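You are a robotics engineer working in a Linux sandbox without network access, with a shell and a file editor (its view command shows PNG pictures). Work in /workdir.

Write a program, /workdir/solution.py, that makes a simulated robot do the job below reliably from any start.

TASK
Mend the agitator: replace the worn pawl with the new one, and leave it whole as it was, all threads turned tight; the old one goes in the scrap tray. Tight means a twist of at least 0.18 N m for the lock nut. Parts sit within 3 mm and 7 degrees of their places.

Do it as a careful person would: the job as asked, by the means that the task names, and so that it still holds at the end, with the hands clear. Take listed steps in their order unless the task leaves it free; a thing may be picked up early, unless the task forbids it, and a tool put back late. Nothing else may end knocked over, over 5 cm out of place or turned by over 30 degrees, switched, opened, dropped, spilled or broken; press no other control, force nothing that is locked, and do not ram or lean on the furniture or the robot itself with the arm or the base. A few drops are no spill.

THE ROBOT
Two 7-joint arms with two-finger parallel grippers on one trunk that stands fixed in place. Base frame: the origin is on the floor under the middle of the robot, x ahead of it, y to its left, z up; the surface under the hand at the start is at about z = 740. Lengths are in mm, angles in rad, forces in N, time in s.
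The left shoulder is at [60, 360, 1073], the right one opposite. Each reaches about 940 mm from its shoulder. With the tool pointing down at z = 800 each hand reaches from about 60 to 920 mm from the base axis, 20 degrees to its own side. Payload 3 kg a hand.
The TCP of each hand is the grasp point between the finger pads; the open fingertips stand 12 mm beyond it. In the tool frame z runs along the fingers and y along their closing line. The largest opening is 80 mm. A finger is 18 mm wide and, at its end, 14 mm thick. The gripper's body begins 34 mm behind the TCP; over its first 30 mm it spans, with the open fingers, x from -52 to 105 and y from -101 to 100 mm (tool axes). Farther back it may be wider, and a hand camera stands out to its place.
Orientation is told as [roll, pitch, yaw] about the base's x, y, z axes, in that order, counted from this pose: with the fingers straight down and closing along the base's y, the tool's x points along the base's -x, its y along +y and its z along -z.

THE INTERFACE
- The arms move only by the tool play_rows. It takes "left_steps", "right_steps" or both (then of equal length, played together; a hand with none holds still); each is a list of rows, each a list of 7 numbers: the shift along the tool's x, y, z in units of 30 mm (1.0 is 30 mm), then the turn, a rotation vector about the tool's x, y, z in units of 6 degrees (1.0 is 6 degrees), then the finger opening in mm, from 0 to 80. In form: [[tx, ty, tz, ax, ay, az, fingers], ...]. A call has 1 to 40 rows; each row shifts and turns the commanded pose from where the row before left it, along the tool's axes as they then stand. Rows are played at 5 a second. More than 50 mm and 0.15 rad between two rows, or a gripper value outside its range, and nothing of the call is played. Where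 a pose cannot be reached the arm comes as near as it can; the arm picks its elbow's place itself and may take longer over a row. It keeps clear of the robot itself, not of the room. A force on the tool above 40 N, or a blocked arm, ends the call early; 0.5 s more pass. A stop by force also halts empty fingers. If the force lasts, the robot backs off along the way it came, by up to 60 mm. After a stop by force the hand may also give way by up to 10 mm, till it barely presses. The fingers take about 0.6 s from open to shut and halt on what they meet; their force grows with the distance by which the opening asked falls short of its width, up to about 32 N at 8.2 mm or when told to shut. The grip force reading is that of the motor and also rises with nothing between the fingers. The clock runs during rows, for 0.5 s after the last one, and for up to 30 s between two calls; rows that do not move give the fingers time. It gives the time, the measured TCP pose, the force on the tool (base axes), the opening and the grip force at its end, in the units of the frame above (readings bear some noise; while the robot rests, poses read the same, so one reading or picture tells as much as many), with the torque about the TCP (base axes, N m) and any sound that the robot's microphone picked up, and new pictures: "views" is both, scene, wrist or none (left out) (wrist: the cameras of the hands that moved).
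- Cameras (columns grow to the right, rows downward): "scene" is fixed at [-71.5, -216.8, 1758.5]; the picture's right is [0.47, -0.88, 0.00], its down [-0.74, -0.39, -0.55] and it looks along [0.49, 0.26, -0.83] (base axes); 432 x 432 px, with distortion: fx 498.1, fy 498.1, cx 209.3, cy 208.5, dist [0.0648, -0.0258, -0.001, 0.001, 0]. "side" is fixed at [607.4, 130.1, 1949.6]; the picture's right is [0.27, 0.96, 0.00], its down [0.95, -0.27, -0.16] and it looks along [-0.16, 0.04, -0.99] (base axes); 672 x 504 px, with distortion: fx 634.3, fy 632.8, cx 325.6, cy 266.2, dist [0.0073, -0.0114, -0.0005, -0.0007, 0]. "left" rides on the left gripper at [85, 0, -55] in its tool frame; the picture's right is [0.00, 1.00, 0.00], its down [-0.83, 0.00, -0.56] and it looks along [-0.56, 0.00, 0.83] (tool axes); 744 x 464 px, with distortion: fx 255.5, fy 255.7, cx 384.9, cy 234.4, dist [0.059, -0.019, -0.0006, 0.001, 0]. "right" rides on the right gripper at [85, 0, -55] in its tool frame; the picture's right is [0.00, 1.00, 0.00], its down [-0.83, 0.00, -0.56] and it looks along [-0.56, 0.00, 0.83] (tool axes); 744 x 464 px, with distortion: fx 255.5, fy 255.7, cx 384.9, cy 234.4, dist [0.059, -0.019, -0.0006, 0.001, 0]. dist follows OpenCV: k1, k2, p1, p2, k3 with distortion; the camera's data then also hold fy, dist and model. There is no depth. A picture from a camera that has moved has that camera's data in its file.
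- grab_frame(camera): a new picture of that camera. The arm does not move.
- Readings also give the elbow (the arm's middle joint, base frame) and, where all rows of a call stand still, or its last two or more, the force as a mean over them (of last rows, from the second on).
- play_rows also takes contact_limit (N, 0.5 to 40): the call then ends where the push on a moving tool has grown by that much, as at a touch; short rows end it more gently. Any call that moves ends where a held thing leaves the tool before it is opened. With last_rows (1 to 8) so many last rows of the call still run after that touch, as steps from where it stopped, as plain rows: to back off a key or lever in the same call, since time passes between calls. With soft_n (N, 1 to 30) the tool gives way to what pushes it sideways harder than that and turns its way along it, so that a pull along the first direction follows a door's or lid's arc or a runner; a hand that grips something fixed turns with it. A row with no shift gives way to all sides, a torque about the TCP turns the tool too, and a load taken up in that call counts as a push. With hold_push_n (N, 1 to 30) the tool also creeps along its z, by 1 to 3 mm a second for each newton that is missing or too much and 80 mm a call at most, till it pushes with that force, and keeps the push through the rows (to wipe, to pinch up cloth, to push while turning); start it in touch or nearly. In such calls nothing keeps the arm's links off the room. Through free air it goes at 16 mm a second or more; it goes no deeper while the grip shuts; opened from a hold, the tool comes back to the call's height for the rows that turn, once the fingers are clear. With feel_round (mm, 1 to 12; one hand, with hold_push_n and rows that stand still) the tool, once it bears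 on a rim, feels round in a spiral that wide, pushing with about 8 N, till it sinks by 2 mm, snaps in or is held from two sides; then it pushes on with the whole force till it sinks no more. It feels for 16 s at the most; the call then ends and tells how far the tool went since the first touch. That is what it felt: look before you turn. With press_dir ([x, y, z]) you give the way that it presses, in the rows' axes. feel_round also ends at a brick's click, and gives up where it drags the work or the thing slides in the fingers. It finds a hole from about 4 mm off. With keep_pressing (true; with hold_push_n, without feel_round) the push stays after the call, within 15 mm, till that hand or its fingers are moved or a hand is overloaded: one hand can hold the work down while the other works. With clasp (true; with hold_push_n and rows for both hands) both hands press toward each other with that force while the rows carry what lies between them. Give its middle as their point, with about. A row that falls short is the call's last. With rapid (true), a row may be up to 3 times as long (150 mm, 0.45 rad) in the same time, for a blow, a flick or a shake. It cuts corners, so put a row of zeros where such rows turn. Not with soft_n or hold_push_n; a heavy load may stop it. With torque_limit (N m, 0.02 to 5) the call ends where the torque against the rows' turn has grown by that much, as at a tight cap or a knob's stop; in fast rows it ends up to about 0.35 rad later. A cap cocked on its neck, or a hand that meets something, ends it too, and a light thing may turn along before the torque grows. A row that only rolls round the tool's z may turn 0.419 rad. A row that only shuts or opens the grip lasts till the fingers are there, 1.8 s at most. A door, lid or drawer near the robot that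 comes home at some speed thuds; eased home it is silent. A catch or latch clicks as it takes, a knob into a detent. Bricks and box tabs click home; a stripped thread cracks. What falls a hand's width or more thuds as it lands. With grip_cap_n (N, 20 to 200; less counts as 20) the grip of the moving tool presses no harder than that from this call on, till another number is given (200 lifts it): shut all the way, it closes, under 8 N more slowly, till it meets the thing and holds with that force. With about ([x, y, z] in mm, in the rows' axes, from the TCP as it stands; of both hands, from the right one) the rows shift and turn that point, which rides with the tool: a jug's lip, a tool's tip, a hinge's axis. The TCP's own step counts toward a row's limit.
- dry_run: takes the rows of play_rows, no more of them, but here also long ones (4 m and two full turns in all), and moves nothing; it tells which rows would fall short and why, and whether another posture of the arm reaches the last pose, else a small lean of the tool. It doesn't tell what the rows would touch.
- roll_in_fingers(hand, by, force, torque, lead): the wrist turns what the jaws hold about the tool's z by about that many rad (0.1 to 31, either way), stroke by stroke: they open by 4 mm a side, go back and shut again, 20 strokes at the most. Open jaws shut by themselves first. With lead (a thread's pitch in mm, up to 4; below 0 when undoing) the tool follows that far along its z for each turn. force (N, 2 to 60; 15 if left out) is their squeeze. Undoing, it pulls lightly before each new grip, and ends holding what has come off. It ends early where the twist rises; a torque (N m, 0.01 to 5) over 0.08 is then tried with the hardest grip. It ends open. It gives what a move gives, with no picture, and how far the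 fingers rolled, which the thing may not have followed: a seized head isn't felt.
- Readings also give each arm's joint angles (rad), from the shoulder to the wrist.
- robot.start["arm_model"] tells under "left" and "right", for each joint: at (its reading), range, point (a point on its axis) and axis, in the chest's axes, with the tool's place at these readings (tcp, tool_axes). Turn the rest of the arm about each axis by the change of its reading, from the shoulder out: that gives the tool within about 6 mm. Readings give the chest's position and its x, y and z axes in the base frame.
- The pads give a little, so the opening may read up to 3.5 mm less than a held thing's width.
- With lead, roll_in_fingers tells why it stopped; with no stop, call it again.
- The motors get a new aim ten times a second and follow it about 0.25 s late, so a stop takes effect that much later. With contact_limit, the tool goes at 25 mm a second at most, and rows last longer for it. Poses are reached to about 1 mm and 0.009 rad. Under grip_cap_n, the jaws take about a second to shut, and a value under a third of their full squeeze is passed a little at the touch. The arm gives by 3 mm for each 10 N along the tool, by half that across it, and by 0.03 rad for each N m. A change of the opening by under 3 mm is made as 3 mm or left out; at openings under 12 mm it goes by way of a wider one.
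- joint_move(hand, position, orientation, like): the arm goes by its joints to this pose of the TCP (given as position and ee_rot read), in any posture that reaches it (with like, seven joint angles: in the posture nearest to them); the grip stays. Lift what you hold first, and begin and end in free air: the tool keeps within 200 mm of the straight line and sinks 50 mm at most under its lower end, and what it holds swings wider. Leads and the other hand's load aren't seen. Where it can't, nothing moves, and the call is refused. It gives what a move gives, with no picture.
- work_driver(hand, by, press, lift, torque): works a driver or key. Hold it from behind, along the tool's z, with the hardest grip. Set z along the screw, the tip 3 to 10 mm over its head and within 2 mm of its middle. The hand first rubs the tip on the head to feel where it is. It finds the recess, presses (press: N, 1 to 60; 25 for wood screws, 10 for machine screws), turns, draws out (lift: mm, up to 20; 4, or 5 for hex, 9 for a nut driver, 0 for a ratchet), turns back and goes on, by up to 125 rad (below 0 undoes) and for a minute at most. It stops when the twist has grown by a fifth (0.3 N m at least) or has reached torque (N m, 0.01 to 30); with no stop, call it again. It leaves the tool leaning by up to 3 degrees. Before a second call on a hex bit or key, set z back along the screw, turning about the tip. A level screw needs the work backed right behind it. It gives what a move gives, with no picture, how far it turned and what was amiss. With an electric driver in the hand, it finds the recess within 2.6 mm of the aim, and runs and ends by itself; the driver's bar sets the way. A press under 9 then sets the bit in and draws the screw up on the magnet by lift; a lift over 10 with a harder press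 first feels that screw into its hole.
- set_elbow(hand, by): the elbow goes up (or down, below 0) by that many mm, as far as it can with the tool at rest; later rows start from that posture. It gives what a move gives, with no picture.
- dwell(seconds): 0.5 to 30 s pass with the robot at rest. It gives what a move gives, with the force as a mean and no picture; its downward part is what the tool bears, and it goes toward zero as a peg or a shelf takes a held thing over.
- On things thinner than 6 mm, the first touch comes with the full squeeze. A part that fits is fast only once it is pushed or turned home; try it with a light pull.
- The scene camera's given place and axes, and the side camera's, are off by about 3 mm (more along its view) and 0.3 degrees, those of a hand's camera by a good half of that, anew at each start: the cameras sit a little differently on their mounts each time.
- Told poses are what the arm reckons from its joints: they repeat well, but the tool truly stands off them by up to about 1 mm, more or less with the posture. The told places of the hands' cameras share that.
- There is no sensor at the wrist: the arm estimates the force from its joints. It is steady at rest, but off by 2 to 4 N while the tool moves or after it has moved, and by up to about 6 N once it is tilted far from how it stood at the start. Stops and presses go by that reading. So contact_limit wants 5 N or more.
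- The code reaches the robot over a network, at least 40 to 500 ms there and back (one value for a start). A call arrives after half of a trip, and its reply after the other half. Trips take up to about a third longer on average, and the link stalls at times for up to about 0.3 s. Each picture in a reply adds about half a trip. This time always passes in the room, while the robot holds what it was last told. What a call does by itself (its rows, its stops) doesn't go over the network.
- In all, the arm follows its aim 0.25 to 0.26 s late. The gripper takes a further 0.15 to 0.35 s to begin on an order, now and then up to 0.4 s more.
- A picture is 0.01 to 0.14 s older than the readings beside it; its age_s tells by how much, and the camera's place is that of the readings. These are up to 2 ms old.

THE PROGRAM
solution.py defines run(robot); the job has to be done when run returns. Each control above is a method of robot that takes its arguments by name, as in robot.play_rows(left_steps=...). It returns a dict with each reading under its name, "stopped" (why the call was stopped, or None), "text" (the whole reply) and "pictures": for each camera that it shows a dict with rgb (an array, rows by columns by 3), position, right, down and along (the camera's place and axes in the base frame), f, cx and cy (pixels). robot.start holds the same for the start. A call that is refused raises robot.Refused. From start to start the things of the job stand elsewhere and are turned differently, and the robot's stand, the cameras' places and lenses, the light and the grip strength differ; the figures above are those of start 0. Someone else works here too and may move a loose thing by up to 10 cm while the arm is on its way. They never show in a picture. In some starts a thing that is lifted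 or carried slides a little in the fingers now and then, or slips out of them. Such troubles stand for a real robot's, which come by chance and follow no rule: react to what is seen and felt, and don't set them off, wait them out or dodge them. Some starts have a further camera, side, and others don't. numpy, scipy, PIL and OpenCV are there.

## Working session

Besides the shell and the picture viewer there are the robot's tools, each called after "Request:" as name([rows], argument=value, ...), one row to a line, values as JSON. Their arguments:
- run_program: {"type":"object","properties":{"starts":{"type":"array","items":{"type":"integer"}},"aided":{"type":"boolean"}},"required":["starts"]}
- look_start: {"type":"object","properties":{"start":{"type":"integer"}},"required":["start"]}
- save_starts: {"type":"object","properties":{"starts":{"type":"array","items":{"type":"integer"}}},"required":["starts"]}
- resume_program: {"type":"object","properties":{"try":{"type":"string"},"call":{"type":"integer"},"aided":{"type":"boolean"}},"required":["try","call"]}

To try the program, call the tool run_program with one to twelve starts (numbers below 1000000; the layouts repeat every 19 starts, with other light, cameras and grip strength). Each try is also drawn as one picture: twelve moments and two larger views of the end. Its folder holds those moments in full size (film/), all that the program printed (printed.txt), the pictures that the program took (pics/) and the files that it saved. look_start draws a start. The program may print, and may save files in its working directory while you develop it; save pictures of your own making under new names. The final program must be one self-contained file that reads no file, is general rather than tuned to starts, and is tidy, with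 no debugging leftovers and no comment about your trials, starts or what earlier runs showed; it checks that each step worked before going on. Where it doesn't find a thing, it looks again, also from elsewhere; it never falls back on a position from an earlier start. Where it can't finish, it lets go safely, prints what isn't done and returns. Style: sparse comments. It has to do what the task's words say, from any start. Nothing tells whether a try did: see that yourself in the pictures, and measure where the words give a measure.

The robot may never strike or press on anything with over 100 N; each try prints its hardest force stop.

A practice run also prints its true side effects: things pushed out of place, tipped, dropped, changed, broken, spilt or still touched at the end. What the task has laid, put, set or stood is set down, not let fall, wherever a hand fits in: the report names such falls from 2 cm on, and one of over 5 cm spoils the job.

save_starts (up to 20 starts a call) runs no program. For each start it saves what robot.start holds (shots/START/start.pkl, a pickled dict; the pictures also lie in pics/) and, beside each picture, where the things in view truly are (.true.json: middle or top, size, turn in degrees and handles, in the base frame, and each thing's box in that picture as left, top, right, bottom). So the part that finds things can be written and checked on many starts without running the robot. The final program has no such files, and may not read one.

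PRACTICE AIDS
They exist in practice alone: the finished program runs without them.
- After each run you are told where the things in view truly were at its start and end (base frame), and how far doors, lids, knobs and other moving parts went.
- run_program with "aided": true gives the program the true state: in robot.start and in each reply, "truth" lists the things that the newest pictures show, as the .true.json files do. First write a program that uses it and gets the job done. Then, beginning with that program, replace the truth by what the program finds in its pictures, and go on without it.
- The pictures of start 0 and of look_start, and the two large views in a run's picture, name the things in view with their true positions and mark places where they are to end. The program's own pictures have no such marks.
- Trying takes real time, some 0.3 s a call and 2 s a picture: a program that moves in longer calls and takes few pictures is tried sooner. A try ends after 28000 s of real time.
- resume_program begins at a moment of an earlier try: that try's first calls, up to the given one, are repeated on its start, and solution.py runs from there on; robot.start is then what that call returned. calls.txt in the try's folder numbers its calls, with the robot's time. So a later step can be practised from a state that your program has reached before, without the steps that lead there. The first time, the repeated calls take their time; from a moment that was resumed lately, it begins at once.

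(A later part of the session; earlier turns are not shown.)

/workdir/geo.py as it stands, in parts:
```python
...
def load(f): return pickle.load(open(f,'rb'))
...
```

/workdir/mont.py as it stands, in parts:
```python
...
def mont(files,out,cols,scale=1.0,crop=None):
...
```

```bash
cd /workdir; ls; ls src runs | head -80; cat src/a_head.py src/b_arm.py
```

```text
aided.py
aided2.py
arm0.py
body.py
dbg0.py
ease.py
geo.py
lib0.py
mont.py
pics
runs
shots
solution.py
src
start0
v
runs:
002_start0
003_start0
004_start0
005_start0
006_start0
007_start1
007_start10
007_start12
007_start17
007_start2
007_start3
007_start7
007_start8
008_start0
009_start0
011_start0
012_start0
013_start0
014_start0
014_start2
015_start0

src:
a_head.py
b_arm.py
"""Replace the worn pawl of a washing machine agitator.

Cap, lock nut, auger and retainer are taken off and parked, the pawls are swapped and
the stack is built up again. Lengths are in mm, positions in the base frame.
"""
import cv2
import numpy as np
from scipy import ndimage
from scipy.optimize import least_squares
from scipy.spatial.transform import Rotation

UP = np.array([0.0, 0.0, 1.0])
TOOL_DOWN = np.diag([-1.0, 1.0, -1.0])
CAMERA = np.array([85.0, 0.0, -55.0])
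TABLE = 740.0


class Failed(Exception):
    """A step could not be done."""


def turn(axis, degrees):
    return Rotation.from_euler(axis, degrees, degrees=True).as_matrix()


def hand_pose(yaw=0.0, lean=0.0):
    """Tool axes; a positive lean lifts the camera's side, a negative one lowers it."""
    return turn("z", yaw) @ turn("y", lean) @ TOOL_DOWN


def yaw_of(axes):
    return float(np.degrees(np.arctan2(-axes[0, 1], axes[1, 1])))


def wrap(degrees, period=360.0):
    return (degrees + period / 2) % period - period / 2


def at(point, z):
    return np.array([point[0], point[1], z], float)


def norm(vector):
    return float(np.linalg.norm(vector))


def angle_between(a, b):
    return float(np.degrees(Rotation.from_matrix(a.T @ b).magnitude()))


class Kinematics:
    """The arm's chain, used to choose postures and to judge reach."""

    def __init__(self, start, side):
        model = start["arm_model"][side]
        chest = np.array(start["chest axes"], float).T
        origin = np.array(start["chest position"], float)
        self.zero = np.array(model["at"], float)
        self.low, self.high = np.array(model["range"], float).T
        self.points = np.array(model["point"], float) @ chest.T + origin
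        self.axes = np.array(model["axis"], float) @ chest.T
        self.axes /= np.linalg.norm(self.axes, axis=1)[:, None]
        self.tcp = chest @ model["tcp"] + origin
        self.tool = chest @ np.array(model["tool_axes"], float).T
        self.shoulder = self.points[0]

    def forward(self, q):
        turns = Rotation.from_rotvec(self.axes * (q - self.zero)[:, None]).as_matrix()
        rot, shift = np.eye(3), np.zeros(3)
        points, axes = np.empty((7, 3)), np.empty((7, 3))
        for i in range(7):
            points[i], axes[i] = rot @ self.points[i] + shift, rot @ self.axes[i]
            shift = shift + rot @ (self.points[i] - turns[i] @ self.points[i])
            rot = rot @ turns[i]
        return rot @ self.tcp + shift, rot @ self.tool, points, axes

    def descend(self, q, position, axes):
        for _ in range(60):
            tcp, tool, points, joint_axes = self.forward(q)
            error = np.r_[(position - tcp) / 400, Rotation.from_matrix(axes @ tool.T).as_rotvec()]
            if norm(error) < 1e-3:
                return q
            jacobian = np.c_[np.cross(joint_axes, tcp - points) / 400, joint_axes].T
            step = jacobian.T @ np.linalg.solve(jacobian @ jacobian.T + 2e-3 * np.eye(6), error)
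            q = np.clip(q + step / max(1.0, np.abs(step).max() / 0.4), self.low, self.high)
        return None

    def ease(self, q):
        """How far a posture is from joint limits and from the stretched arm, in rad."""
        return float(min((q - self.low).min(), (self.high - q).min(), q[3] - 0.47))

    def solve(self, position, axes):
        """An elbow-up posture for the pose and its ease; (None, -1) if there is none."""
        best, best_score = None, -np.inf
        reach = position - self.shoulder
        bearing = np.arctan2(reach[1], reach[0])
        swing = np.sign(self.axes[0, 2])
        roll = swing * (bearing - np.radians(yaw_of(axes)))
        roll = (roll - self.low[6] + 0.25) % (2 * np.pi) + self.low[6] - 0.25
        for spread in (0.0, -0.5, 0.5):
            seed = [swing * bearing - spread, 0.3, spread, 1.9, 0.0, 0.9, roll]
            q = self.descend(np.clip(seed, self.low, self.high), position, axes)
            if q is not None:
                score = min(self.ease(q), 0.4) - 0.1 * abs(q[2]) - 0.05 * abs(q[4])
                if score > best_score:
                    best, best_score = q, score
        return (None, -1.0) if best is None else (best, self.ease(best))


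class Arm:
    """Moves one hand in the base frame and keeps track of its commanded pose."""

    def __init__(self, robot, side):
        self.robot, self.side = robot, side
        self.chain = Kinematics(robot.start, side)
        self.camera_shift = np.zeros(3)
        self.read(robot.start)
        self.resync()
        self.opening = 80.0

    def read(self, reply):
        self.reply = reply
        self.position = np.array(reply[f"{self.side}_position"], float)
        self.axes = Rotation.from_euler("xyz", reply[f"{self.side}_ee_rot"]).as_matrix() @ TOOL_DOWN
        self.width = reply[f"{self.side}_gripper_width"]
        self.force = np.array(reply[f"{self.side}_force"], float)
        self.moment = np.array(reply[f"{self.side}_moment"], float)
        self.joints = np.array(reply[f"{self.side}_joint angles"], float)
        return reply

    def resync(self):
        self.aim, self.aim_axes = self.position.copy(), self.axes.copy()

    def play(self, rows, **options):
        rows = [[float(value) for value in row] for row in rows]
        return self.read(self.robot.play_rows(**{f"{self.side}_steps": rows}, **options))

    def move(self, position, axes=None, step=30.0, spin=7.0, **options):
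        """Go in a straight line; True if the move ran to its end."""
        position = np.array(position, float)
        axes = self.aim_axes if axes is None else axes
        start, start_axes = self.aim, self.aim_axes
        shift = position - start
        twist = Rotation.from_matrix(start_axes.T @ axes).as_rotvec()
        count = int(np.ceil(max(1.0, norm(shift) / step, np.degrees(norm(twist)) / spin)))
        rows = []
        for i in range(count):
            frame = start_axes @ Rotation.from_rotvec(twist * i / count).as_matrix()
            rows.append([*frame.T @ shift / count / 30, *np.degrees(twist) / count / 6, self.opening])
        for first in range(0, count, 40):
            if self.play(rows[first:first + 40], **options)["stopped"]:
                self.resync()
                return False
        if norm(self.position - position) > 3 or angle_between(self.axes, axes) > 2:
            self.resync()
            return False
        # The aim is not reported, so its estimate is drawn toward the readings.
        drift = Rotation.from_matrix(axes.T @ self.axes).as_rotvec()
        self.aim = position + 0.5 * (self.position - position)
        self.aim_axes = axes @ Rotation.from_rotvec(0.5 * drift).as_matrix()
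        return True

    def go(self, position, axes=None, **options):
        """A move through free air, which has to arrive."""
        axes = self.aim_axes if axes is None else axes
        if self.move(position, axes, **options):
            return
        if self.reply["stopped"] or not self.move(position, axes, **options):
            raise Failed(f"the {self.side} hand could not reach {np.round(position)}")

    def settle(self, position, axes=None, within=0.45):
        """Arrive precisely; the arm ignores steps under a millimetre, so it retries from above."""
        axes = self.aim_axes if axes is None else axes
        self.go(position, axes)
        for _ in range(4):
            if norm((self.position - position)[:2]) <= within and angle_between(self.axes, axes) < 0.5:
                return
            self.go(position + 3 * UP, axes)
            self.go(position, axes)

    def swing(self, position, axes):
        """Go by the joints, into a good posture for the pose."""
        posture, _ = self.chain.solve(position, axes)
        if posture is None:
            raise Failed(f"the {self.side} arm has no posture for {np.round(position)}")
        angles = Rotation.from_matrix(axes @ TOOL_DOWN).as_euler("xyz")
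        self.read(self.robot.joint_move(hand=self.side, position=[float(v) for v in position],
                                        orientation=[float(v) for v in angles],
                                        like=[float(v) for v in posture]))
        self.resync()
        self.go(position, axes)

    def fingers(self, opening):
        self.opening = float(np.clip(opening, 0, 80))
        self.play([[0, 0, 0, 0, 0, 0, self.opening]] * 2)

    def press_down(self, newtons, rows=5, feel=None):
        """Push straight down with a held force, feeling round in a spiral if asked."""
        options = {"feel_round": feel} if feel else {}
        self.play([[0, 0, 0, 0, 0, 0, self.opening]] * rows, hold_push_n=newtons,
                  press_dir=[float(v) for v in self.aim_axes.T @ -UP], **options)
        self.resync()

    def heard(self, sound):
        return any(line.startswith("heard") and sound in line for line in self.reply["text"].splitlines())
```

```bash
cd /workdir; cat aided.py; cat dbg0.py; cat geo.py mont.py
```

```text
import pickle
LOG=open('log.txt','w')
def log(*a): print(*a,file=LOG,flush=True)
class Job:
    def __init__(s,robot):
        s.robot=robot; s.L=Arm(robot,'left'); s.R=Arm(robot,'right'); s.T={}; s.n=0; s.note(robot.start,'start')
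    def note(s,r,tag):
        if not r.get('truth'): log('   NO TRUTH',tag)
        for t in r.get('truth') or []:
            if 'centre' not in t or t['name']=='ratchet pawl': continue
            k=(t['centre'],t['yaw'],t['tilt'])
            if s.T.get(t['name'])!=k: log('   truth',tag,t['name'],*k)
            s.T[t['name']]=k
    def snap(s,tag,arm=None):
        arm=arm or s.L
        r=s.robot.grab_frame(camera=arm.side); pic=dict(r['pictures'][arm.side]); s.note(r,tag)
        pic['png']=cv2.imencode('.png',pic.pop('rgb'))[1]
        pickle.dump(dict(pic=pic,p=arm.position,R=arm.axes,truth=dict(s.T),w=arm.width),open(f'{tag}.pkl','wb'))
    def st(s,tag,arm=None):
        a=arm or s.L
        log(tag,'t',a.reply['t'],a.position-at(s.A,0),'F',a.force,'M',a.moment,'w',a.width,'q',a.joints,extra(a.reply)[:200])
    def pos(s,n): return np.array(s.T[n][0])
    def set_down(s,xy,z,axes,opening,tag,arm=None,top=1000):
        L=arm or s.L
        L.go(at(xy,L.aim[2]),axes); L.go(at(xy,z+20)); s.snap(tag+'_carried',L)
        L.move(at(xy,z-6),step=2,contact_limit=5); s.st(tag+' set',L); L.fingers(opening); L.go(at(xy,z+50)); s.snap(tag+'_down',L); L.go(at(xy,top))
    def pick(s,name,tag,z,top,opening,axes,off=np.zeros(3)):
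        L=s.L; L.opening=opening
        for k in range(3):
            p=s.pos(name)
            L.go(at(p,1000),axes); ahead=-axes[:,0]*[1,1,0]; 
            if abs(axes[2,2])>.99:
                L.go(at(p+70*ahead,top+45)); s.snap(tag+'_over')
            L.go(at(p+off,top+35)); s.snap(tag+'_near')
            if norm(s.pos(name)-p)<3: break
            log('MOVED',name)
        L.settle(at(p+off,z+8)); L.move(at(p+off,z),step=3,contact_limit=6); L.fingers(0); s.st(tag+' grip'); s.snap(tag+'_regrip')
    def insert(s,tag,xy,zc,zs,axes,push=8):
        L=s.L
        L.go(at(L.aim,max(zc+25,L.aim[2]))); L.go(at(xy,L.aim[2]),axes); L.settle(at(xy,zc+10)); s.snap(tag+'_above')
        L.move(at(xy,zs-3),step=2,contact_limit=6); s.st(tag+' in')
        if L.position[2]>zs+1.5:
            L.press_down(push,feel=3); s.st(tag+' feel')
            if L.position[2]>zs+1.5: L.move(at(L.aim,zs-3),step=2,contact_limit=6); s.st(tag+' in2')
        s.snap(tag+'_seated')
    def run(s):
        L,R,robot=s.L,s.R,s.robot; V=hand_pose()
        A=s.A=at(s.pos('softener cap'),0)
        R.go((380,-520,1150),V)
        L.go(at(A,1060),V)
        for y in (90,0,-90,-179):
            L.go(at(A,1030),hand_pose(y)); s.snap(f'survey{y}')
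        L.go(at(A,1030),hand_pose(-90)); L.go(at(A,1030),V); s.st('surveyed')
        sx=min(0,660-A[0])
        # new pawl
        stage=A+[0,200,0]
        for k in range(3):
            p=s.pos('new pawl'); py=s.T['new pawl'][1]
            opts=[]
            for j in range(4):
                y=wrap(py+90*j+180); y2=wrap(90*j)
                for lean in (0,-20,20):
                    e=min(L.chain.solve(at(p,760),hand_pose(y,lean))[1],L.chain.solve(at(stage,760),hand_pose(y2,lean))[1],.3)
                    cam=p+hand_pose(y)[:,0]*100
                    opts.append((e-abs(lean)*.005-abs(y)*.0003-abs(y2)*.0003-(norm((cam-A)[:2])<100),j,y,y2,lean))
            e,j,y,y2,lean=max(opts); log('pawl plan',max(opts))
            G=hand_pose(y,lean); L.opening=45
            L.go(at(L.aim,1050)); L.swing(at(p+(L.chain.shoulder-p)*.05,1050),G); L.go(at(p,900))
            try: L.go(at(p-G[:,0]*55,800)); s.snap('pawl_over')
            except Failed: pass
            L.go(at(p,795)); s.snap('pawl_near')
            if norm(s.pos('new pawl')-p)<3: break
            log('MOVED pawl')
        zg=755+abs(lean)*.15
        L.settle(at(p,zg+10)); L.move(at(p,zg),step=3,contact_limit=6); L.fingers(0); s.st('pawl grip'); s.snap('pawl_grip')
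        L.go(at(p,900)); s.snap('pawl_up'); L.go(at(p+(L.chain.shoulder-p)*.05,1050)); L.swing(at(stage,1050),hand_pose(y2,lean)); s.set_down(stage,zg,None,45,'pawl',top=1050)
        L.opening=80; L.swing(at(A,1050),V)
        # cap
        s.snap('cap_before'); A=s.A=at(s.pos('softener cap'),0)
        L.settle(at(A,995)); L.go(at(A,965),step=10); L.fingers(0); s.snap('cap_grip')
        for i in range(8):
            L.move(at(A,965+3*i+3),step=1.5); s.st('pull')
            if L.heard('pop'): break
        L.go(at(A,1030),step=10); s.snap('cap_up')
        s.set_down(A+[-40+sx,520,0],784,V,80,'cap')
        # nut
        L.go(at(A+[70,0,0],1000)); s.snap('nut_on_over'); L.go(at(A,975)); s.snap('nut_on_near'); L.opening=50
        L.settle(at(A,953)); L.go(at(A,943),step=5); L.fingers(0); s.snap('nut_grip')
        for k in range(6):
            L.read(robot.roll_in_fingers(hand='left',by=-20,force=30,lead=-1.25,**({'torque':1.0} if k==0 else {}))); s.st('undo')
            if L.width<35: break
        L.resync(); L.fingers(0); zn=L.position[2]
        L.go(at(A,985),hand_pose(yaw_of(L.axes)),step=3); L.go(at(A,1000),V); s.snap('nut_up')
        s.set_down(A+[-150+sx*.3,440,0],753,V,60,'nut')
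        # auger
        L.opening=80; L.go(at(A+[70,0,0],1000)); s.snap('auger_on_over'); L.go(at(A,975)); s.snap('auger_on_near')
        L.settle(at(A,940)); L.go(at(A,923),step=5); L.fingers(0); s.snap('auger_grip')
        L.go(at(A,1060),step=8); s.snap('auger_up')
        s.set_down(A+[0+sx*.3,380,0],826,V,80,'auger')
        # retainer
        L.opening=45; L.go(at(A+[70,0,0],1000)); s.snap('ret_on_over')
        spot=A+[-130+(60 if A[0]<520 else 0),265,0]
        opts=[(min(L.chain.solve(at(q,z),hand_pose(y,43))[1] for q,z in ((A,888),(A,1000),(spot,761),(spot,1000))),y) for y in (0,-180,-160,-200,-20,20)]
        log('ret',opts); y=max(opts)[1]; B=hand_pose(y,43); zb=B[:,2]*[1,1,0]/np.sin(np.radians(43)); off=-2.4*zb
        L.go(at(A,1060)); L.swing(at(A-40*zb,1040),B); L.go(at(A+off,985)); s.snap('ret_on_top'); L.go(at(A-45*zb,985)); L.go(at(A-45*zb,900)); L.go(at(A+off,896),step=10); s.snap('ret_on_near')
        L.settle(at(A+off,892)); L.move(at(A+off,888.5),step=2,contact_limit=6); L.fingers(0); s.st('ret grip'); s.snap('ret_grip')
        L.go(at(A+off,995),step=5); s.snap('ret_up')
        s.set_down(spot,761.5,B,45,'ret',top=1040)
        # worn pawl
        C=hand_pose(0,-35); P=A+[-28.5,0,0]; L.opening=36
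        L.swing(at(A,1050),V); L.go(at(A+[55,0,0],985)); s.snap('pockets_over'); L.go(at(A+[-60,0,0],1000)); L.go(at(A+[-60,0,0],940),C); L.go(at(P,900)); s.snap('worn_near')
        L.settle(at(P,880)); L.move(at(P,872),step=2,contact_limit=6); L.fingers(0); s.st('worn grip'); s.snap('worn_grip')
        L.go(at(P,890),step=2); s.snap('worn_up'); L.go(at(A+[-70,0,0],930)); L.go(at(A+[-70,0,0],1020),V)
        tray=s.pos('scrap tray')
        if min(L.chain.solve(at(tray,z),V)[1] for z in (770,1020))>.15:
            L.go(at(tray,1020)); L.go(at(tray,850)); s.snap('tray_over'); tray=s.pos('scrap tray')
            s.set_down(tray,766,V,36,'worn',top=1020)
        else:
            s.set_down(A+[-150,-150,0],762,V,36,'worn',top=1020)
        # new pawl in
        p=s.pos('new pawl'); L.swing(at(p,1020),V); L.opening=40; L.go(at(p+[55,0,0],800)); s.snap('staged_over'); p=s.pos('new pawl'); py=wrap(s.T['new pawl'][1]+180)
        G=hand_pose(py,-35); L.go(at(p,850)); L.go(at(p,850),G); g=p-2.5*turn('z',py)[:,0]
        L.go(at(g,790)); s.snap('staged_near'); L.settle(at(g,770)); L.move(at(g,762),step=2,contact_limit=6); L.fingers(0); s.st('new grip'); s.snap('new_grip')
        L.go(at(g,930)); L.go(at(A+[-70,100,0],930),C); L.go(at(A+[-70,0,0],930)); L.go(at(P,900))
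        s.insert('new',P,877,872,C,10); L.fingers(36); L.go(at(P,900),step=5); s.snap('new_done'); L.go(at(A+[-70,0,0],930)); L.go(at(A+[-70,0,0],1020),V); L.go(at(A+[55,0,0],1020)); L.go(at(A+[55,0,0],985)); s.snap('pockets_after'); L.go(at(A,1050))
        # retainer back
        L.swing(at(spot,1040),B); s.pick('pawl retainer','ret',761.5,765,45,B,off)
        s.insert('ret',A+off,975,888.5,B); L.fingers(45); L.go(at(A+off,896)); L.go(at(A-45*zb,900),step=10); L.go(at(A-45*zb,1040)); L.swing(at(A,1050),V); s.snap('ret_done')
        s.pick('agitator auger','auger',826,832,80,V); s.insert('auger',A,1039,923,V); L.fingers(80); L.go(at(A,1000)); s.snap('auger_done')
        s.pick('lock nut','nut',754,756,55,V); s.insert('nut',A,967,950.5,V)
        for k in range(6):
            L.read(robot.roll_in_fingers(hand='left',by=25,force=20,lead=1.25,torque=.3)); s.st('do up'); s.snap(f'nut_roll{k}')
            if L.reply['stopped']: break
        L.resync(); L.fingers(60); L.go(at(A,1000),hand_pose(yaw_of(L.axes))); L.go(at(A,1000),V); s.snap('nut_done')
        s.pick('softener cap','cap',784,801,80,V); L.go(at(L.aim,1030)); L.go(at(A,1030)); L.settle(at(A,1005)); s.snap('cap_above')
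        L.move(at(A,960),step=2,contact_limit=6); s.st('cap touch')
        for f in (15,25,30):
            L.press_down(f,10); s.st(f'cap press {f}')
            if L.heard('click'): break
        L.fingers(80); L.go(at(A,1030)); s.snap('cap_done'); L.go(at(A+[-50,200,0],1120))
def run(robot):
    j=Job(robot)
    try: j.run(); print('done')
    except (Failed,robot.Refused) as e:
        import traceback; j.st('FAIL'); log(traceback.format_exc()); print('failed',e)
np.set_printoptions(suppress=True,precision=2)
def extra(r): return ' | '.join(l for l in r['text'].split('\n') if l and not l.startswith(('left_','right_','chest','t:','left joints','right joints','head pan')))
def truth(robot,name,cam='left'):
    return [(x['centre'],x['yaw'],x['tilt']) for x in robot.grab_frame(camera=cam)['truth'] if x['name']==name]
import pickle,numpy as np,cv2
def load(f): return pickle.load(open(f,'rb'))
def K(p): return np.array([[p['f'],0,p['cx']],[0,p.get('fy',p['f']),p['cy']],[0,0,1]])
def proj(p,X):
    X=np.asarray(X,float); sh=X.shape[:-1]
    M=np.array([p['right'],p['down'],p['along']]); c=(X.reshape(-1,3)-p['position'])@M.T
    x,y=c[:,0]/c[:,2],c[:,1]/c[:,2]; k1,k2,p1,p2,k3=p['dist']; r=x*x+y*y; g=1+r*(k1+r*(k2+r*k3))
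    return np.stack([p['f']*(x*g+2*p1*x*y+p2*(r+2*x*x))+p['cx'],p['fy']*(y*g+p1*(r+2*y*y)+2*p2*x*y)+p['cy']],-1).reshape(*sh,2)
def ortho(p,o,a,b,ra,rb,s=4,grid=10):
    A,B=np.meshgrid(np.arange(ra[0],ra[1],1/s),np.arange(rb[0],rb[1],1/s))
    X=np.array(o,float)+A[...,None]*np.array(a,float)+B[...,None]*np.array(b,float)
    uv=proj(p,X).astype(np.float32)
    im=cv2.remap(np.ascontiguousarray(p['rgb'][:,:,::-1]),uv[...,0],uv[...,1],cv2.INTER_CUBIC)
    if grid:
        ov=im.copy()
        for g in range(-400,400,grid):
            c=(0,0,255) if g==0 else (255,255,0)
            if ra[0]<=g<ra[1]: x=int((g-ra[0])*s); cv2.line(ov,(x,0),(x,9999),c,1); (g%(2*grid)==0) and cv2.putText(im,str(g),(x-8,10),0,.35,(0,255,255))
            if rb[0]<=g<rb[1]: y=int((g-rb[0])*s); cv2.line(ov,(0,y),(9999,y),c,1); (g%(2*grid)==0) and cv2.putText(im,str(g),(0,y+4),0,.35,(0,255,255))
        im=cv2.addWeighted(im,.75,ov,.25,0)
    return im
import sys,cv2,numpy as np
def mont(files,out,cols,scale=1.0,crop=None):
    ims=[]
    for f in files:
        im=cv2.imread(f) if isinstance(f,str) else f
        if crop: im=im[crop[1]:crop[3],crop[0]:crop[2]]
        if scale!=1: im=cv2.resize(im,None,fx=scale,fy=scale,interpolation=cv2.INTER_CUBIC if scale>1 else cv2.INTER_AREA)
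        ims.append(im)
    h=max(i.shape[0] for i in ims);w=max(i.shape[1] for i in ims)
    rows=(len(ims)+cols-1)//cols
    M=np.zeros((rows*h,cols*w,3),np.uint8)
    for k,i in enumerate(ims): M[k//cols*h:k//cols*h+i.shape[0],k%cols*w:k%cols*w+i.shape[1]]=i
    cv2.imwrite(out,M)
```

```bash
cd /workdir; ls runs/014_start0 runs/014_start2 runs/015_start0 shots/0 shots/0/pics; cat shots/0/pics/*left*.true.json | head -c 2500; cat runs/014_start0/log.txt | cut -c1-220 | head -90
```

```text
runs/014_start0:
auger_carried.pkl
auger_down.pkl
auger_grip.pkl
auger_on_near.pkl
auger_on_over.pkl
auger_up.pkl
calls.txt
cap_before.pkl
cap_carried.pkl
cap_down.pkl
cap_grip.pkl
cap_up.pkl
film
film.png
log.txt
new_above.pkl
new_done.pkl
new_grip.pkl
new_seated.pkl
nut_carried.pkl
nut_down.pkl
nut_grip.pkl
nut_on_near.pkl
nut_on_over.pkl
nut_up.pkl
pawl_carried.pkl
pawl_down.pkl
pawl_grip.pkl
pawl_near.pkl
pawl_over.pkl
pawl_up.pkl
pics
pockets_over.pkl
printed.txt
ret_carried.pkl
ret_down.pkl
ret_grip.pkl
ret_on_near.pkl
ret_on_over.pkl
ret_on_top.pkl
ret_up.pkl
solution.py
staged_near.pkl
staged_over.pkl
survey-179.pkl
survey-90.pkl
survey0.pkl
survey90.pkl
tray_over.pkl
worn_carried.pkl
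worn_down.pkl
worn_grip.pkl
worn_near.pkl
worn_up.pkl

runs/014_start2:
auger_carried.pkl
auger_down.pkl
auger_grip.pkl
auger_on_near.pkl
auger_on_over.pkl
auger_up.pkl
calls.txt
cap_before.pkl
cap_carried.pkl
cap_down.pkl
cap_grip.pkl
cap_up.pkl
film
film.png
log.txt
nut_carried.pkl
nut_down.pkl
nut_grip.pkl
nut_on_near.pkl
nut_on_over.pkl
nut_up.pkl
pawl_carried.pkl
pawl_down.pkl
pawl_grip.pkl
pawl_near.pkl
pawl_over.pkl
pawl_up.pkl
pics
printed.txt
ret_on_over.pkl
solution.py
survey-179.pkl
survey-90.pkl
survey0.pkl
survey90.pkl

runs/015_start0:
auger_above.pkl
auger_done.pkl
auger_near.pkl
auger_over.pkl
auger_regrip.pkl
auger_seated.pkl
calls.txt
cap_above.pkl
cap_done.pkl
cap_near.pkl
cap_over.pkl
cap_regrip.pkl
film
film.png
log.txt
nut_above.pkl
nut_done.pkl
nut_near.pkl
nut_over.pkl
nut_regrip.pkl
nut_roll0.pkl
nut_roll1.pkl
nut_roll2.pkl
nut_seated.pkl
pics
pockets_after.pkl
printed.txt
ret_above.pkl
ret_done.pkl
ret_near.pkl
ret_regrip.pkl
ret_seated.pkl
solution.py

shots/0:
pics
start.pkl

shots/0/pics:
000_left.json
000_left.png
000_left.true.json
000_right.json
000_right.png
000_right.true.json
000_scene.json
000_scene.png
000_scene.true.json
000_side.json
000_side.png
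000_side.true.json
{"time_s": 0.0, "things": [{"name": "new pawl", "centre": [352.0, -161.0, 748.0], "size": [12.0, 22.0, 17.0], "yaw": -77.0, "tilt": 0, "foot_top_z": [740.0, 757.0], "box": [91, 13, 116, 33]}, {"name": "agitator auger", "centre": [460.0, 110.0, 883.0], "size": [112.0, 112.0, 92.0], "yaw": -90.0, "tilt": 0, "foot_top_z": [837.0, 929.0], "box": [229, 69, 316, 161]}, {"name": "softener cap", "centre": [460.0, 110.0, 952.0], "size": [58.0, 56.0, 61.0], "yaw": -90.0, "tilt": 0, "foot_top_z": [921.0, 982.0], "box": [206, 100, 282, 166]}, {"name": "scrap tray", "top": [649.0, -118.0, 744.0], "size": [106.0, 76.0], "yaw": -112.0}, {"name": "scrap tray", "centre": [649.0, -118.0, 754.0], "size": [120.0, 90.0, 28.0], "yaw": -112.0, "tilt": 0, "foot_top_z": [740.0, 768.0], "box": [171, 172, 240, 227]}]}   truth start new pawl [352.0, -161.0, 748.0] -77.0 0
   truth start agitator auger [460.0, 110.0, 883.0] -90.0 0
   truth start softener cap [460.0, 110.0, 952.0] -90.0 0
   truth start scrap tray [649.0, -118.0, 754.0] -112.0 0
   truth survey90 agitator base [460.0, 110.0, 847.0] -90.0 0
   truth survey90 leaflet [740.0, 348.0, 873.0] -98.0 0
surveyed t 25.1 [   0.1    0.6 1030.6] F [-1.1  0.   0.8] M [0.   0.11 0.02] w 80.0 q [ 0.2  -0.19  0.35  2.38  0.08  0.94  0.5 ] 
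pawl plan (0.2691, 3, 13.0, -90.0, 0)
pawl grip t 37.7 [-108.2 -271.   755. ] F [-0.7 -0.1  1.4] M [-0.11 -0.11  0.12] w 11.2 q [ 1.04  0.68  0.01  2.   -0.02  0.46  1.3 ] 
   truth pawl_grip new pawl [352.0, -161.0, 749.0] -77.0 0
   truth pawl_up new pawl [352.0, -161.0, 894.0] -77.0 0
   truth pawl_carried new pawl [460.0, 308.0, 769.0] 180.0 0
pawl set t 53.1 [ -0.8 199.5 755.4] F [-0.3 -0.3 -0.2] M [-0.07  0.05  0.08] w 11.2 q [ 0.13  0.38 -0.01  2.66 -0.02  0.11 -1.43] stopped in row 14 (left hand): the force on the tool changed by as much as was asked; the 
   truth pawl_down new pawl [459.0, 308.0, 748.0] 180.0 0
pull t 68.0 [  0.3   0.9 965.3] F [ 1.9  3.1 -3.4] M [ 0.16  0.02 -0.01] w 57.4 q [ 0.53 -0.07  0.03  2.46  0.    0.76  0.56] 
pull t 69.1 [ -0.3  -0.7 972.9] F [0.6 0.6 0. ] M [-0.06  0.05 -0.05] w 57.4 q [ 0.53 -0.09  0.03  2.45  0.01  0.77  0.55] heard: pop
   truth cap_up lock nut [460.0, 110.0, 937.0] -90.0 0
   truth cap_up softener cap [459.0, 110.0, 1017.0] -90.0 0
   truth cap_carried softener cap [420.0, 631.0, 791.0] -90.0 0
cap set t 80.5 [-40.7 520.8 783.8] F [0.2 0.6 0.9] M [-0.11  0.06  0.18] w 57.6 q [-0.04  0.42 -0.5   2.5   0.65  0.33 -1.11] stopped in row 13 (left hand): the force on the tool changed by as much as was asked; the comm
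   truth cap_down softener cap [419.0, 630.0, 770.0] -90.0 0
undo t 158.5 [  0.2   0.2 945.8] F [-1.4  0.4  1.2] M [-0.17 -0.03 -0.01] w 45.3 q [ 0.36 -0.03  0.2   2.46  0.01  0.71  1.61] fingers rolled: -13.614 | strokes: 5
undo t 233.2 [  0.5   1.  948.2] F [-0.8 -0.2  0.2] M [-0.03  0.09  0.17] w 45.3 q [ 0.27 -0.04  0.28  2.47  0.03  0.7   1.58] fingers rolled: -15.708 | strokes: 6
undo t 278.1 [  1.    1.  954.1] F [ 1.2 -0.5 -0.5] M [0.09 0.25 0.1 ] w 29.2 q [ 0.26 -0.05  0.3   2.46  0.02  0.72  1.59] fingers rolled: -9.425 | strokes: 4 | stopped: it has come off its thread and is still held
   truth nut_up lock nut [459.0, 110.0, 994.0] -91.0 1
   truth nut_carried lock nut [311.0, 551.0, 768.0] -91.0 1
nut set t 293.7 [-148.3  441.   752.9] F [-0.7 -0.2  1.3] M [-0.06 -0.04  0.09] w 29.2 q [-0.52  0.33  0.09  2.83  0.92 -0.04 -1.36] stopped in row 13 (left hand): the force on the tool changed by as much as was asked; t
   truth nut_down lock nut [311.0, 551.0, 748.0] -91.0 0
   truth auger_grip agitator auger [460.0, 109.0, 883.0] -90.0 0
   truth auger_up pawl retainer [460.0, 110.0, 877.0] -90.0 0
   truth auger_up agitator auger [459.0, 110.0, 1020.0] -90.0 0
   truth auger_up worn pawl [434.0, 110.0, 858.0] -180.0 0
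   truth auger_carried agitator auger [460.0, 489.0, 806.0] -90.0 0
auger set t 322.3 [  1.  379.1 825.8] F [-1.5 -0.8  0.8] M [0.04 0.02 0.11] w 55.6 q [ 0.14  0.18 -0.4   2.65  0.22  0.33 -0.47] stopped in row 13 (left hand): the force on the tool changed by as much as was asked; the c
   truth auger_down agitator auger [462.0, 489.0, 786.0] -90.0 0
ret [(0.6606295148623764, 0), (-1.0, -180), (-1.0, -160), (-1.0, -200), (0.6368469796776774, -20), (0.6466118764706765, 20)]
ret grip t 342.1 [  2.8   0.1 888.3] F [0.6 0.5 1.6] M [-0.28 -0.05 -0.02] w 21.1 q [0.4  0.44 0.04 1.95 0.28 1.45 0.3 ] 
   truth ret_grip pawl retainer [460.0, 109.0, 877.0] -89.0 0
   truth ret_up pawl retainer [459.0, 110.0, 984.0] -89.0 0
   truth ret_carried pawl retainer [387.0, 375.0, 770.0] -89.0 0
   truth ret_carried agitator auger [468.0, 496.0, 786.0] -89.0 0
ret set t 354.0 [-70.4 265.4 773.4] F [-0.4 -0.9  1.9] M [ 0.12  0.02 -0.02] w 21.1 q [ 0.11  0.44 -0.14  2.39  0.04  1.06 -0.06] stopped in row 6 (left hand): the force on the tool changed by as much as was asked; the c
   truth ret_down pawl retainer [388.0, 374.0, 750.0] -89.0 0
   truth ret_down agitator auger [468.0, 497.0, 786.0] -90.0 0
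worn grip t 376.1 [-28.2  -0.1 871.8] F [-1.   0.4  0.5] M [-0.07  0.01  0.07] w 21.1 q [-1.1  -0.61  1.71  2.76 -0.76 -0.27  1.57] 
   truth worn_up worn pawl [433.0, 109.0, 877.0] -180.0 0
   truth tray_over worn pawl [643.0, -119.0, 838.0] -180.0 35
   truth worn_carried worn pawl [643.0, -119.0, 774.0] -180.0 35
worn set t 391.9 [ 189.1 -228.   766.1] F [-1.3 -0.6 -0.5] M [-0.01  0.02  0.11] w 21.1 q [ 0.59  1.09  0.14  1.15 -0.15  0.91  0.75] stopped in row 13 (left hand): the force on the tool changed by as much as was asked; 
   truth worn_down worn pawl [652.0, -119.0, 750.0] -180.0 90
   truth worn_down scrap tray [649.0, -119.0, 754.0] -112.0 0
new grip t 415.9 [ -3.5 197.9 762.6] F [ 0.2 -0.3  1.7] M [0.11 0.21 0.27] w 21.1 q [ 1.62  0.95 -1.01  2.62  2.66  0.56 -1.66] 
   truth new_grip new pawl [459.0, 308.0, 749.0] -180.0 0
   truth new_above new pawl [434.0, 110.0, 873.0] -180.0 0
new in t 426.5 [-28.4  -0.3 872.6] F [-0.7  0.7  2. ] M [-0.07  0.18  0.21] w 21.1 q [ 1.92  0.55 -0.96  2.43  2.25 -0.13 -1.17] stopped in row 10 (left hand): the force on the tool changed by as much as was asked; the c
   truth new_seated new pawl [434.0, 110.0, 859.0] -180.0 0
   truth new_done new pawl [434.0, 110.0, 858.0] -180.0 0
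FAIL t 433.0 [-70.    0.6 965.7] F [-0.2  0.4  1.3] M [-0.13  0.14  0.04] w 36.1 q [ 1.74  0.13 -0.95  2.26  2.87 -0.57 -2.12] left hand out of reach, approached as far as the arm can: row 1 (row 1: joint 5, 6 at its end
Traceback (most recent call last):
  File "solution.py", line 354, in run
    try: j.run(); print('done')
         ~~~~~^^
  File "solution.py", line 336, in run
    s.insert('new',P,877,872,C,10); L.fingers(36); L.go(at(P,900),step=5); s.snap('new_done'); L.go(at(A+[-70,0,0],930)); L.go(at(A+[-70,0,0],1020),V); L.go(at(A+[55,0,0],1020)); L.go(at(A+[55,0,0],985)); s.snap('pockets
                                                                                                                          ~~~~^^^^^^^^^^^^^^^^^^^^^^^^
  File "solution.py", line 169, in go
    raise Failed(f"the {self.side} hand could not reach {np.round(position)}")
<run_path>.Failed: the left hand could not reach [ 390.  110. 1020.]
```

View /workdir/start0/pics/000_left.png

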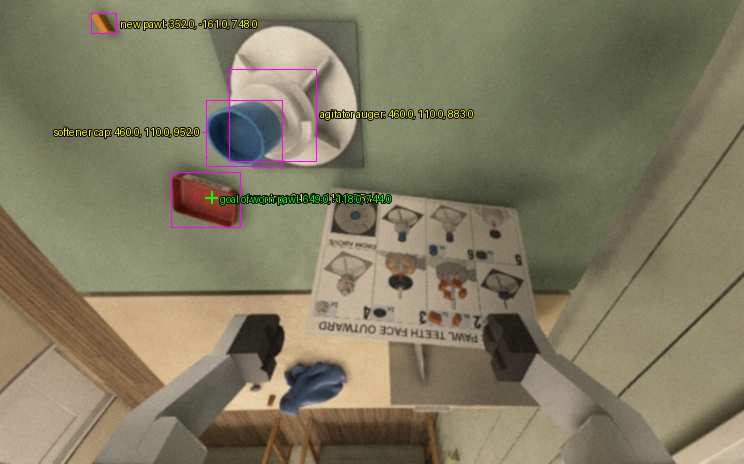

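```bash
cd /workdir; cat > vw.py <<'E'
import sys,cv2,numpy as np,pickle
from mont import mont
def L(f):
    d=pickle.load(open(f,'rb')); p=d['pic']
    if 'rgb' not in p: p['rgb']=cv2.imdecode(p['png'],1)
    return d
def show(fs,out,cols=2,scale=1,crop=None):
    ims=[]
    for f in fs:
        im=L(f)['pic']['rgb'][:,:,::-1].copy()
        if crop: im=im[crop[1]:crop[3],crop[0]:crop[2]].copy()
        cv2.putText(im,f.split('/')[-1][:-4],(4,14),0,.5,(0,255,255)); ims.append(im)
    mont(ims,out,cols,scale)
E
python -c "
from vw import *
d='runs/014_start0/'
show([d+x+'.pkl' for x in 'survey90 survey0 survey-90 survey-179 cap_before cap_up'.split()],'v/a.png',2,.9)
show([d+x+'.pkl' for x in 'pawl_over pawl_near pawl_grip pawl_up staged_over staged_near'.split()],'v/b.png',2,.9)
"
```

```text
(no output)
```

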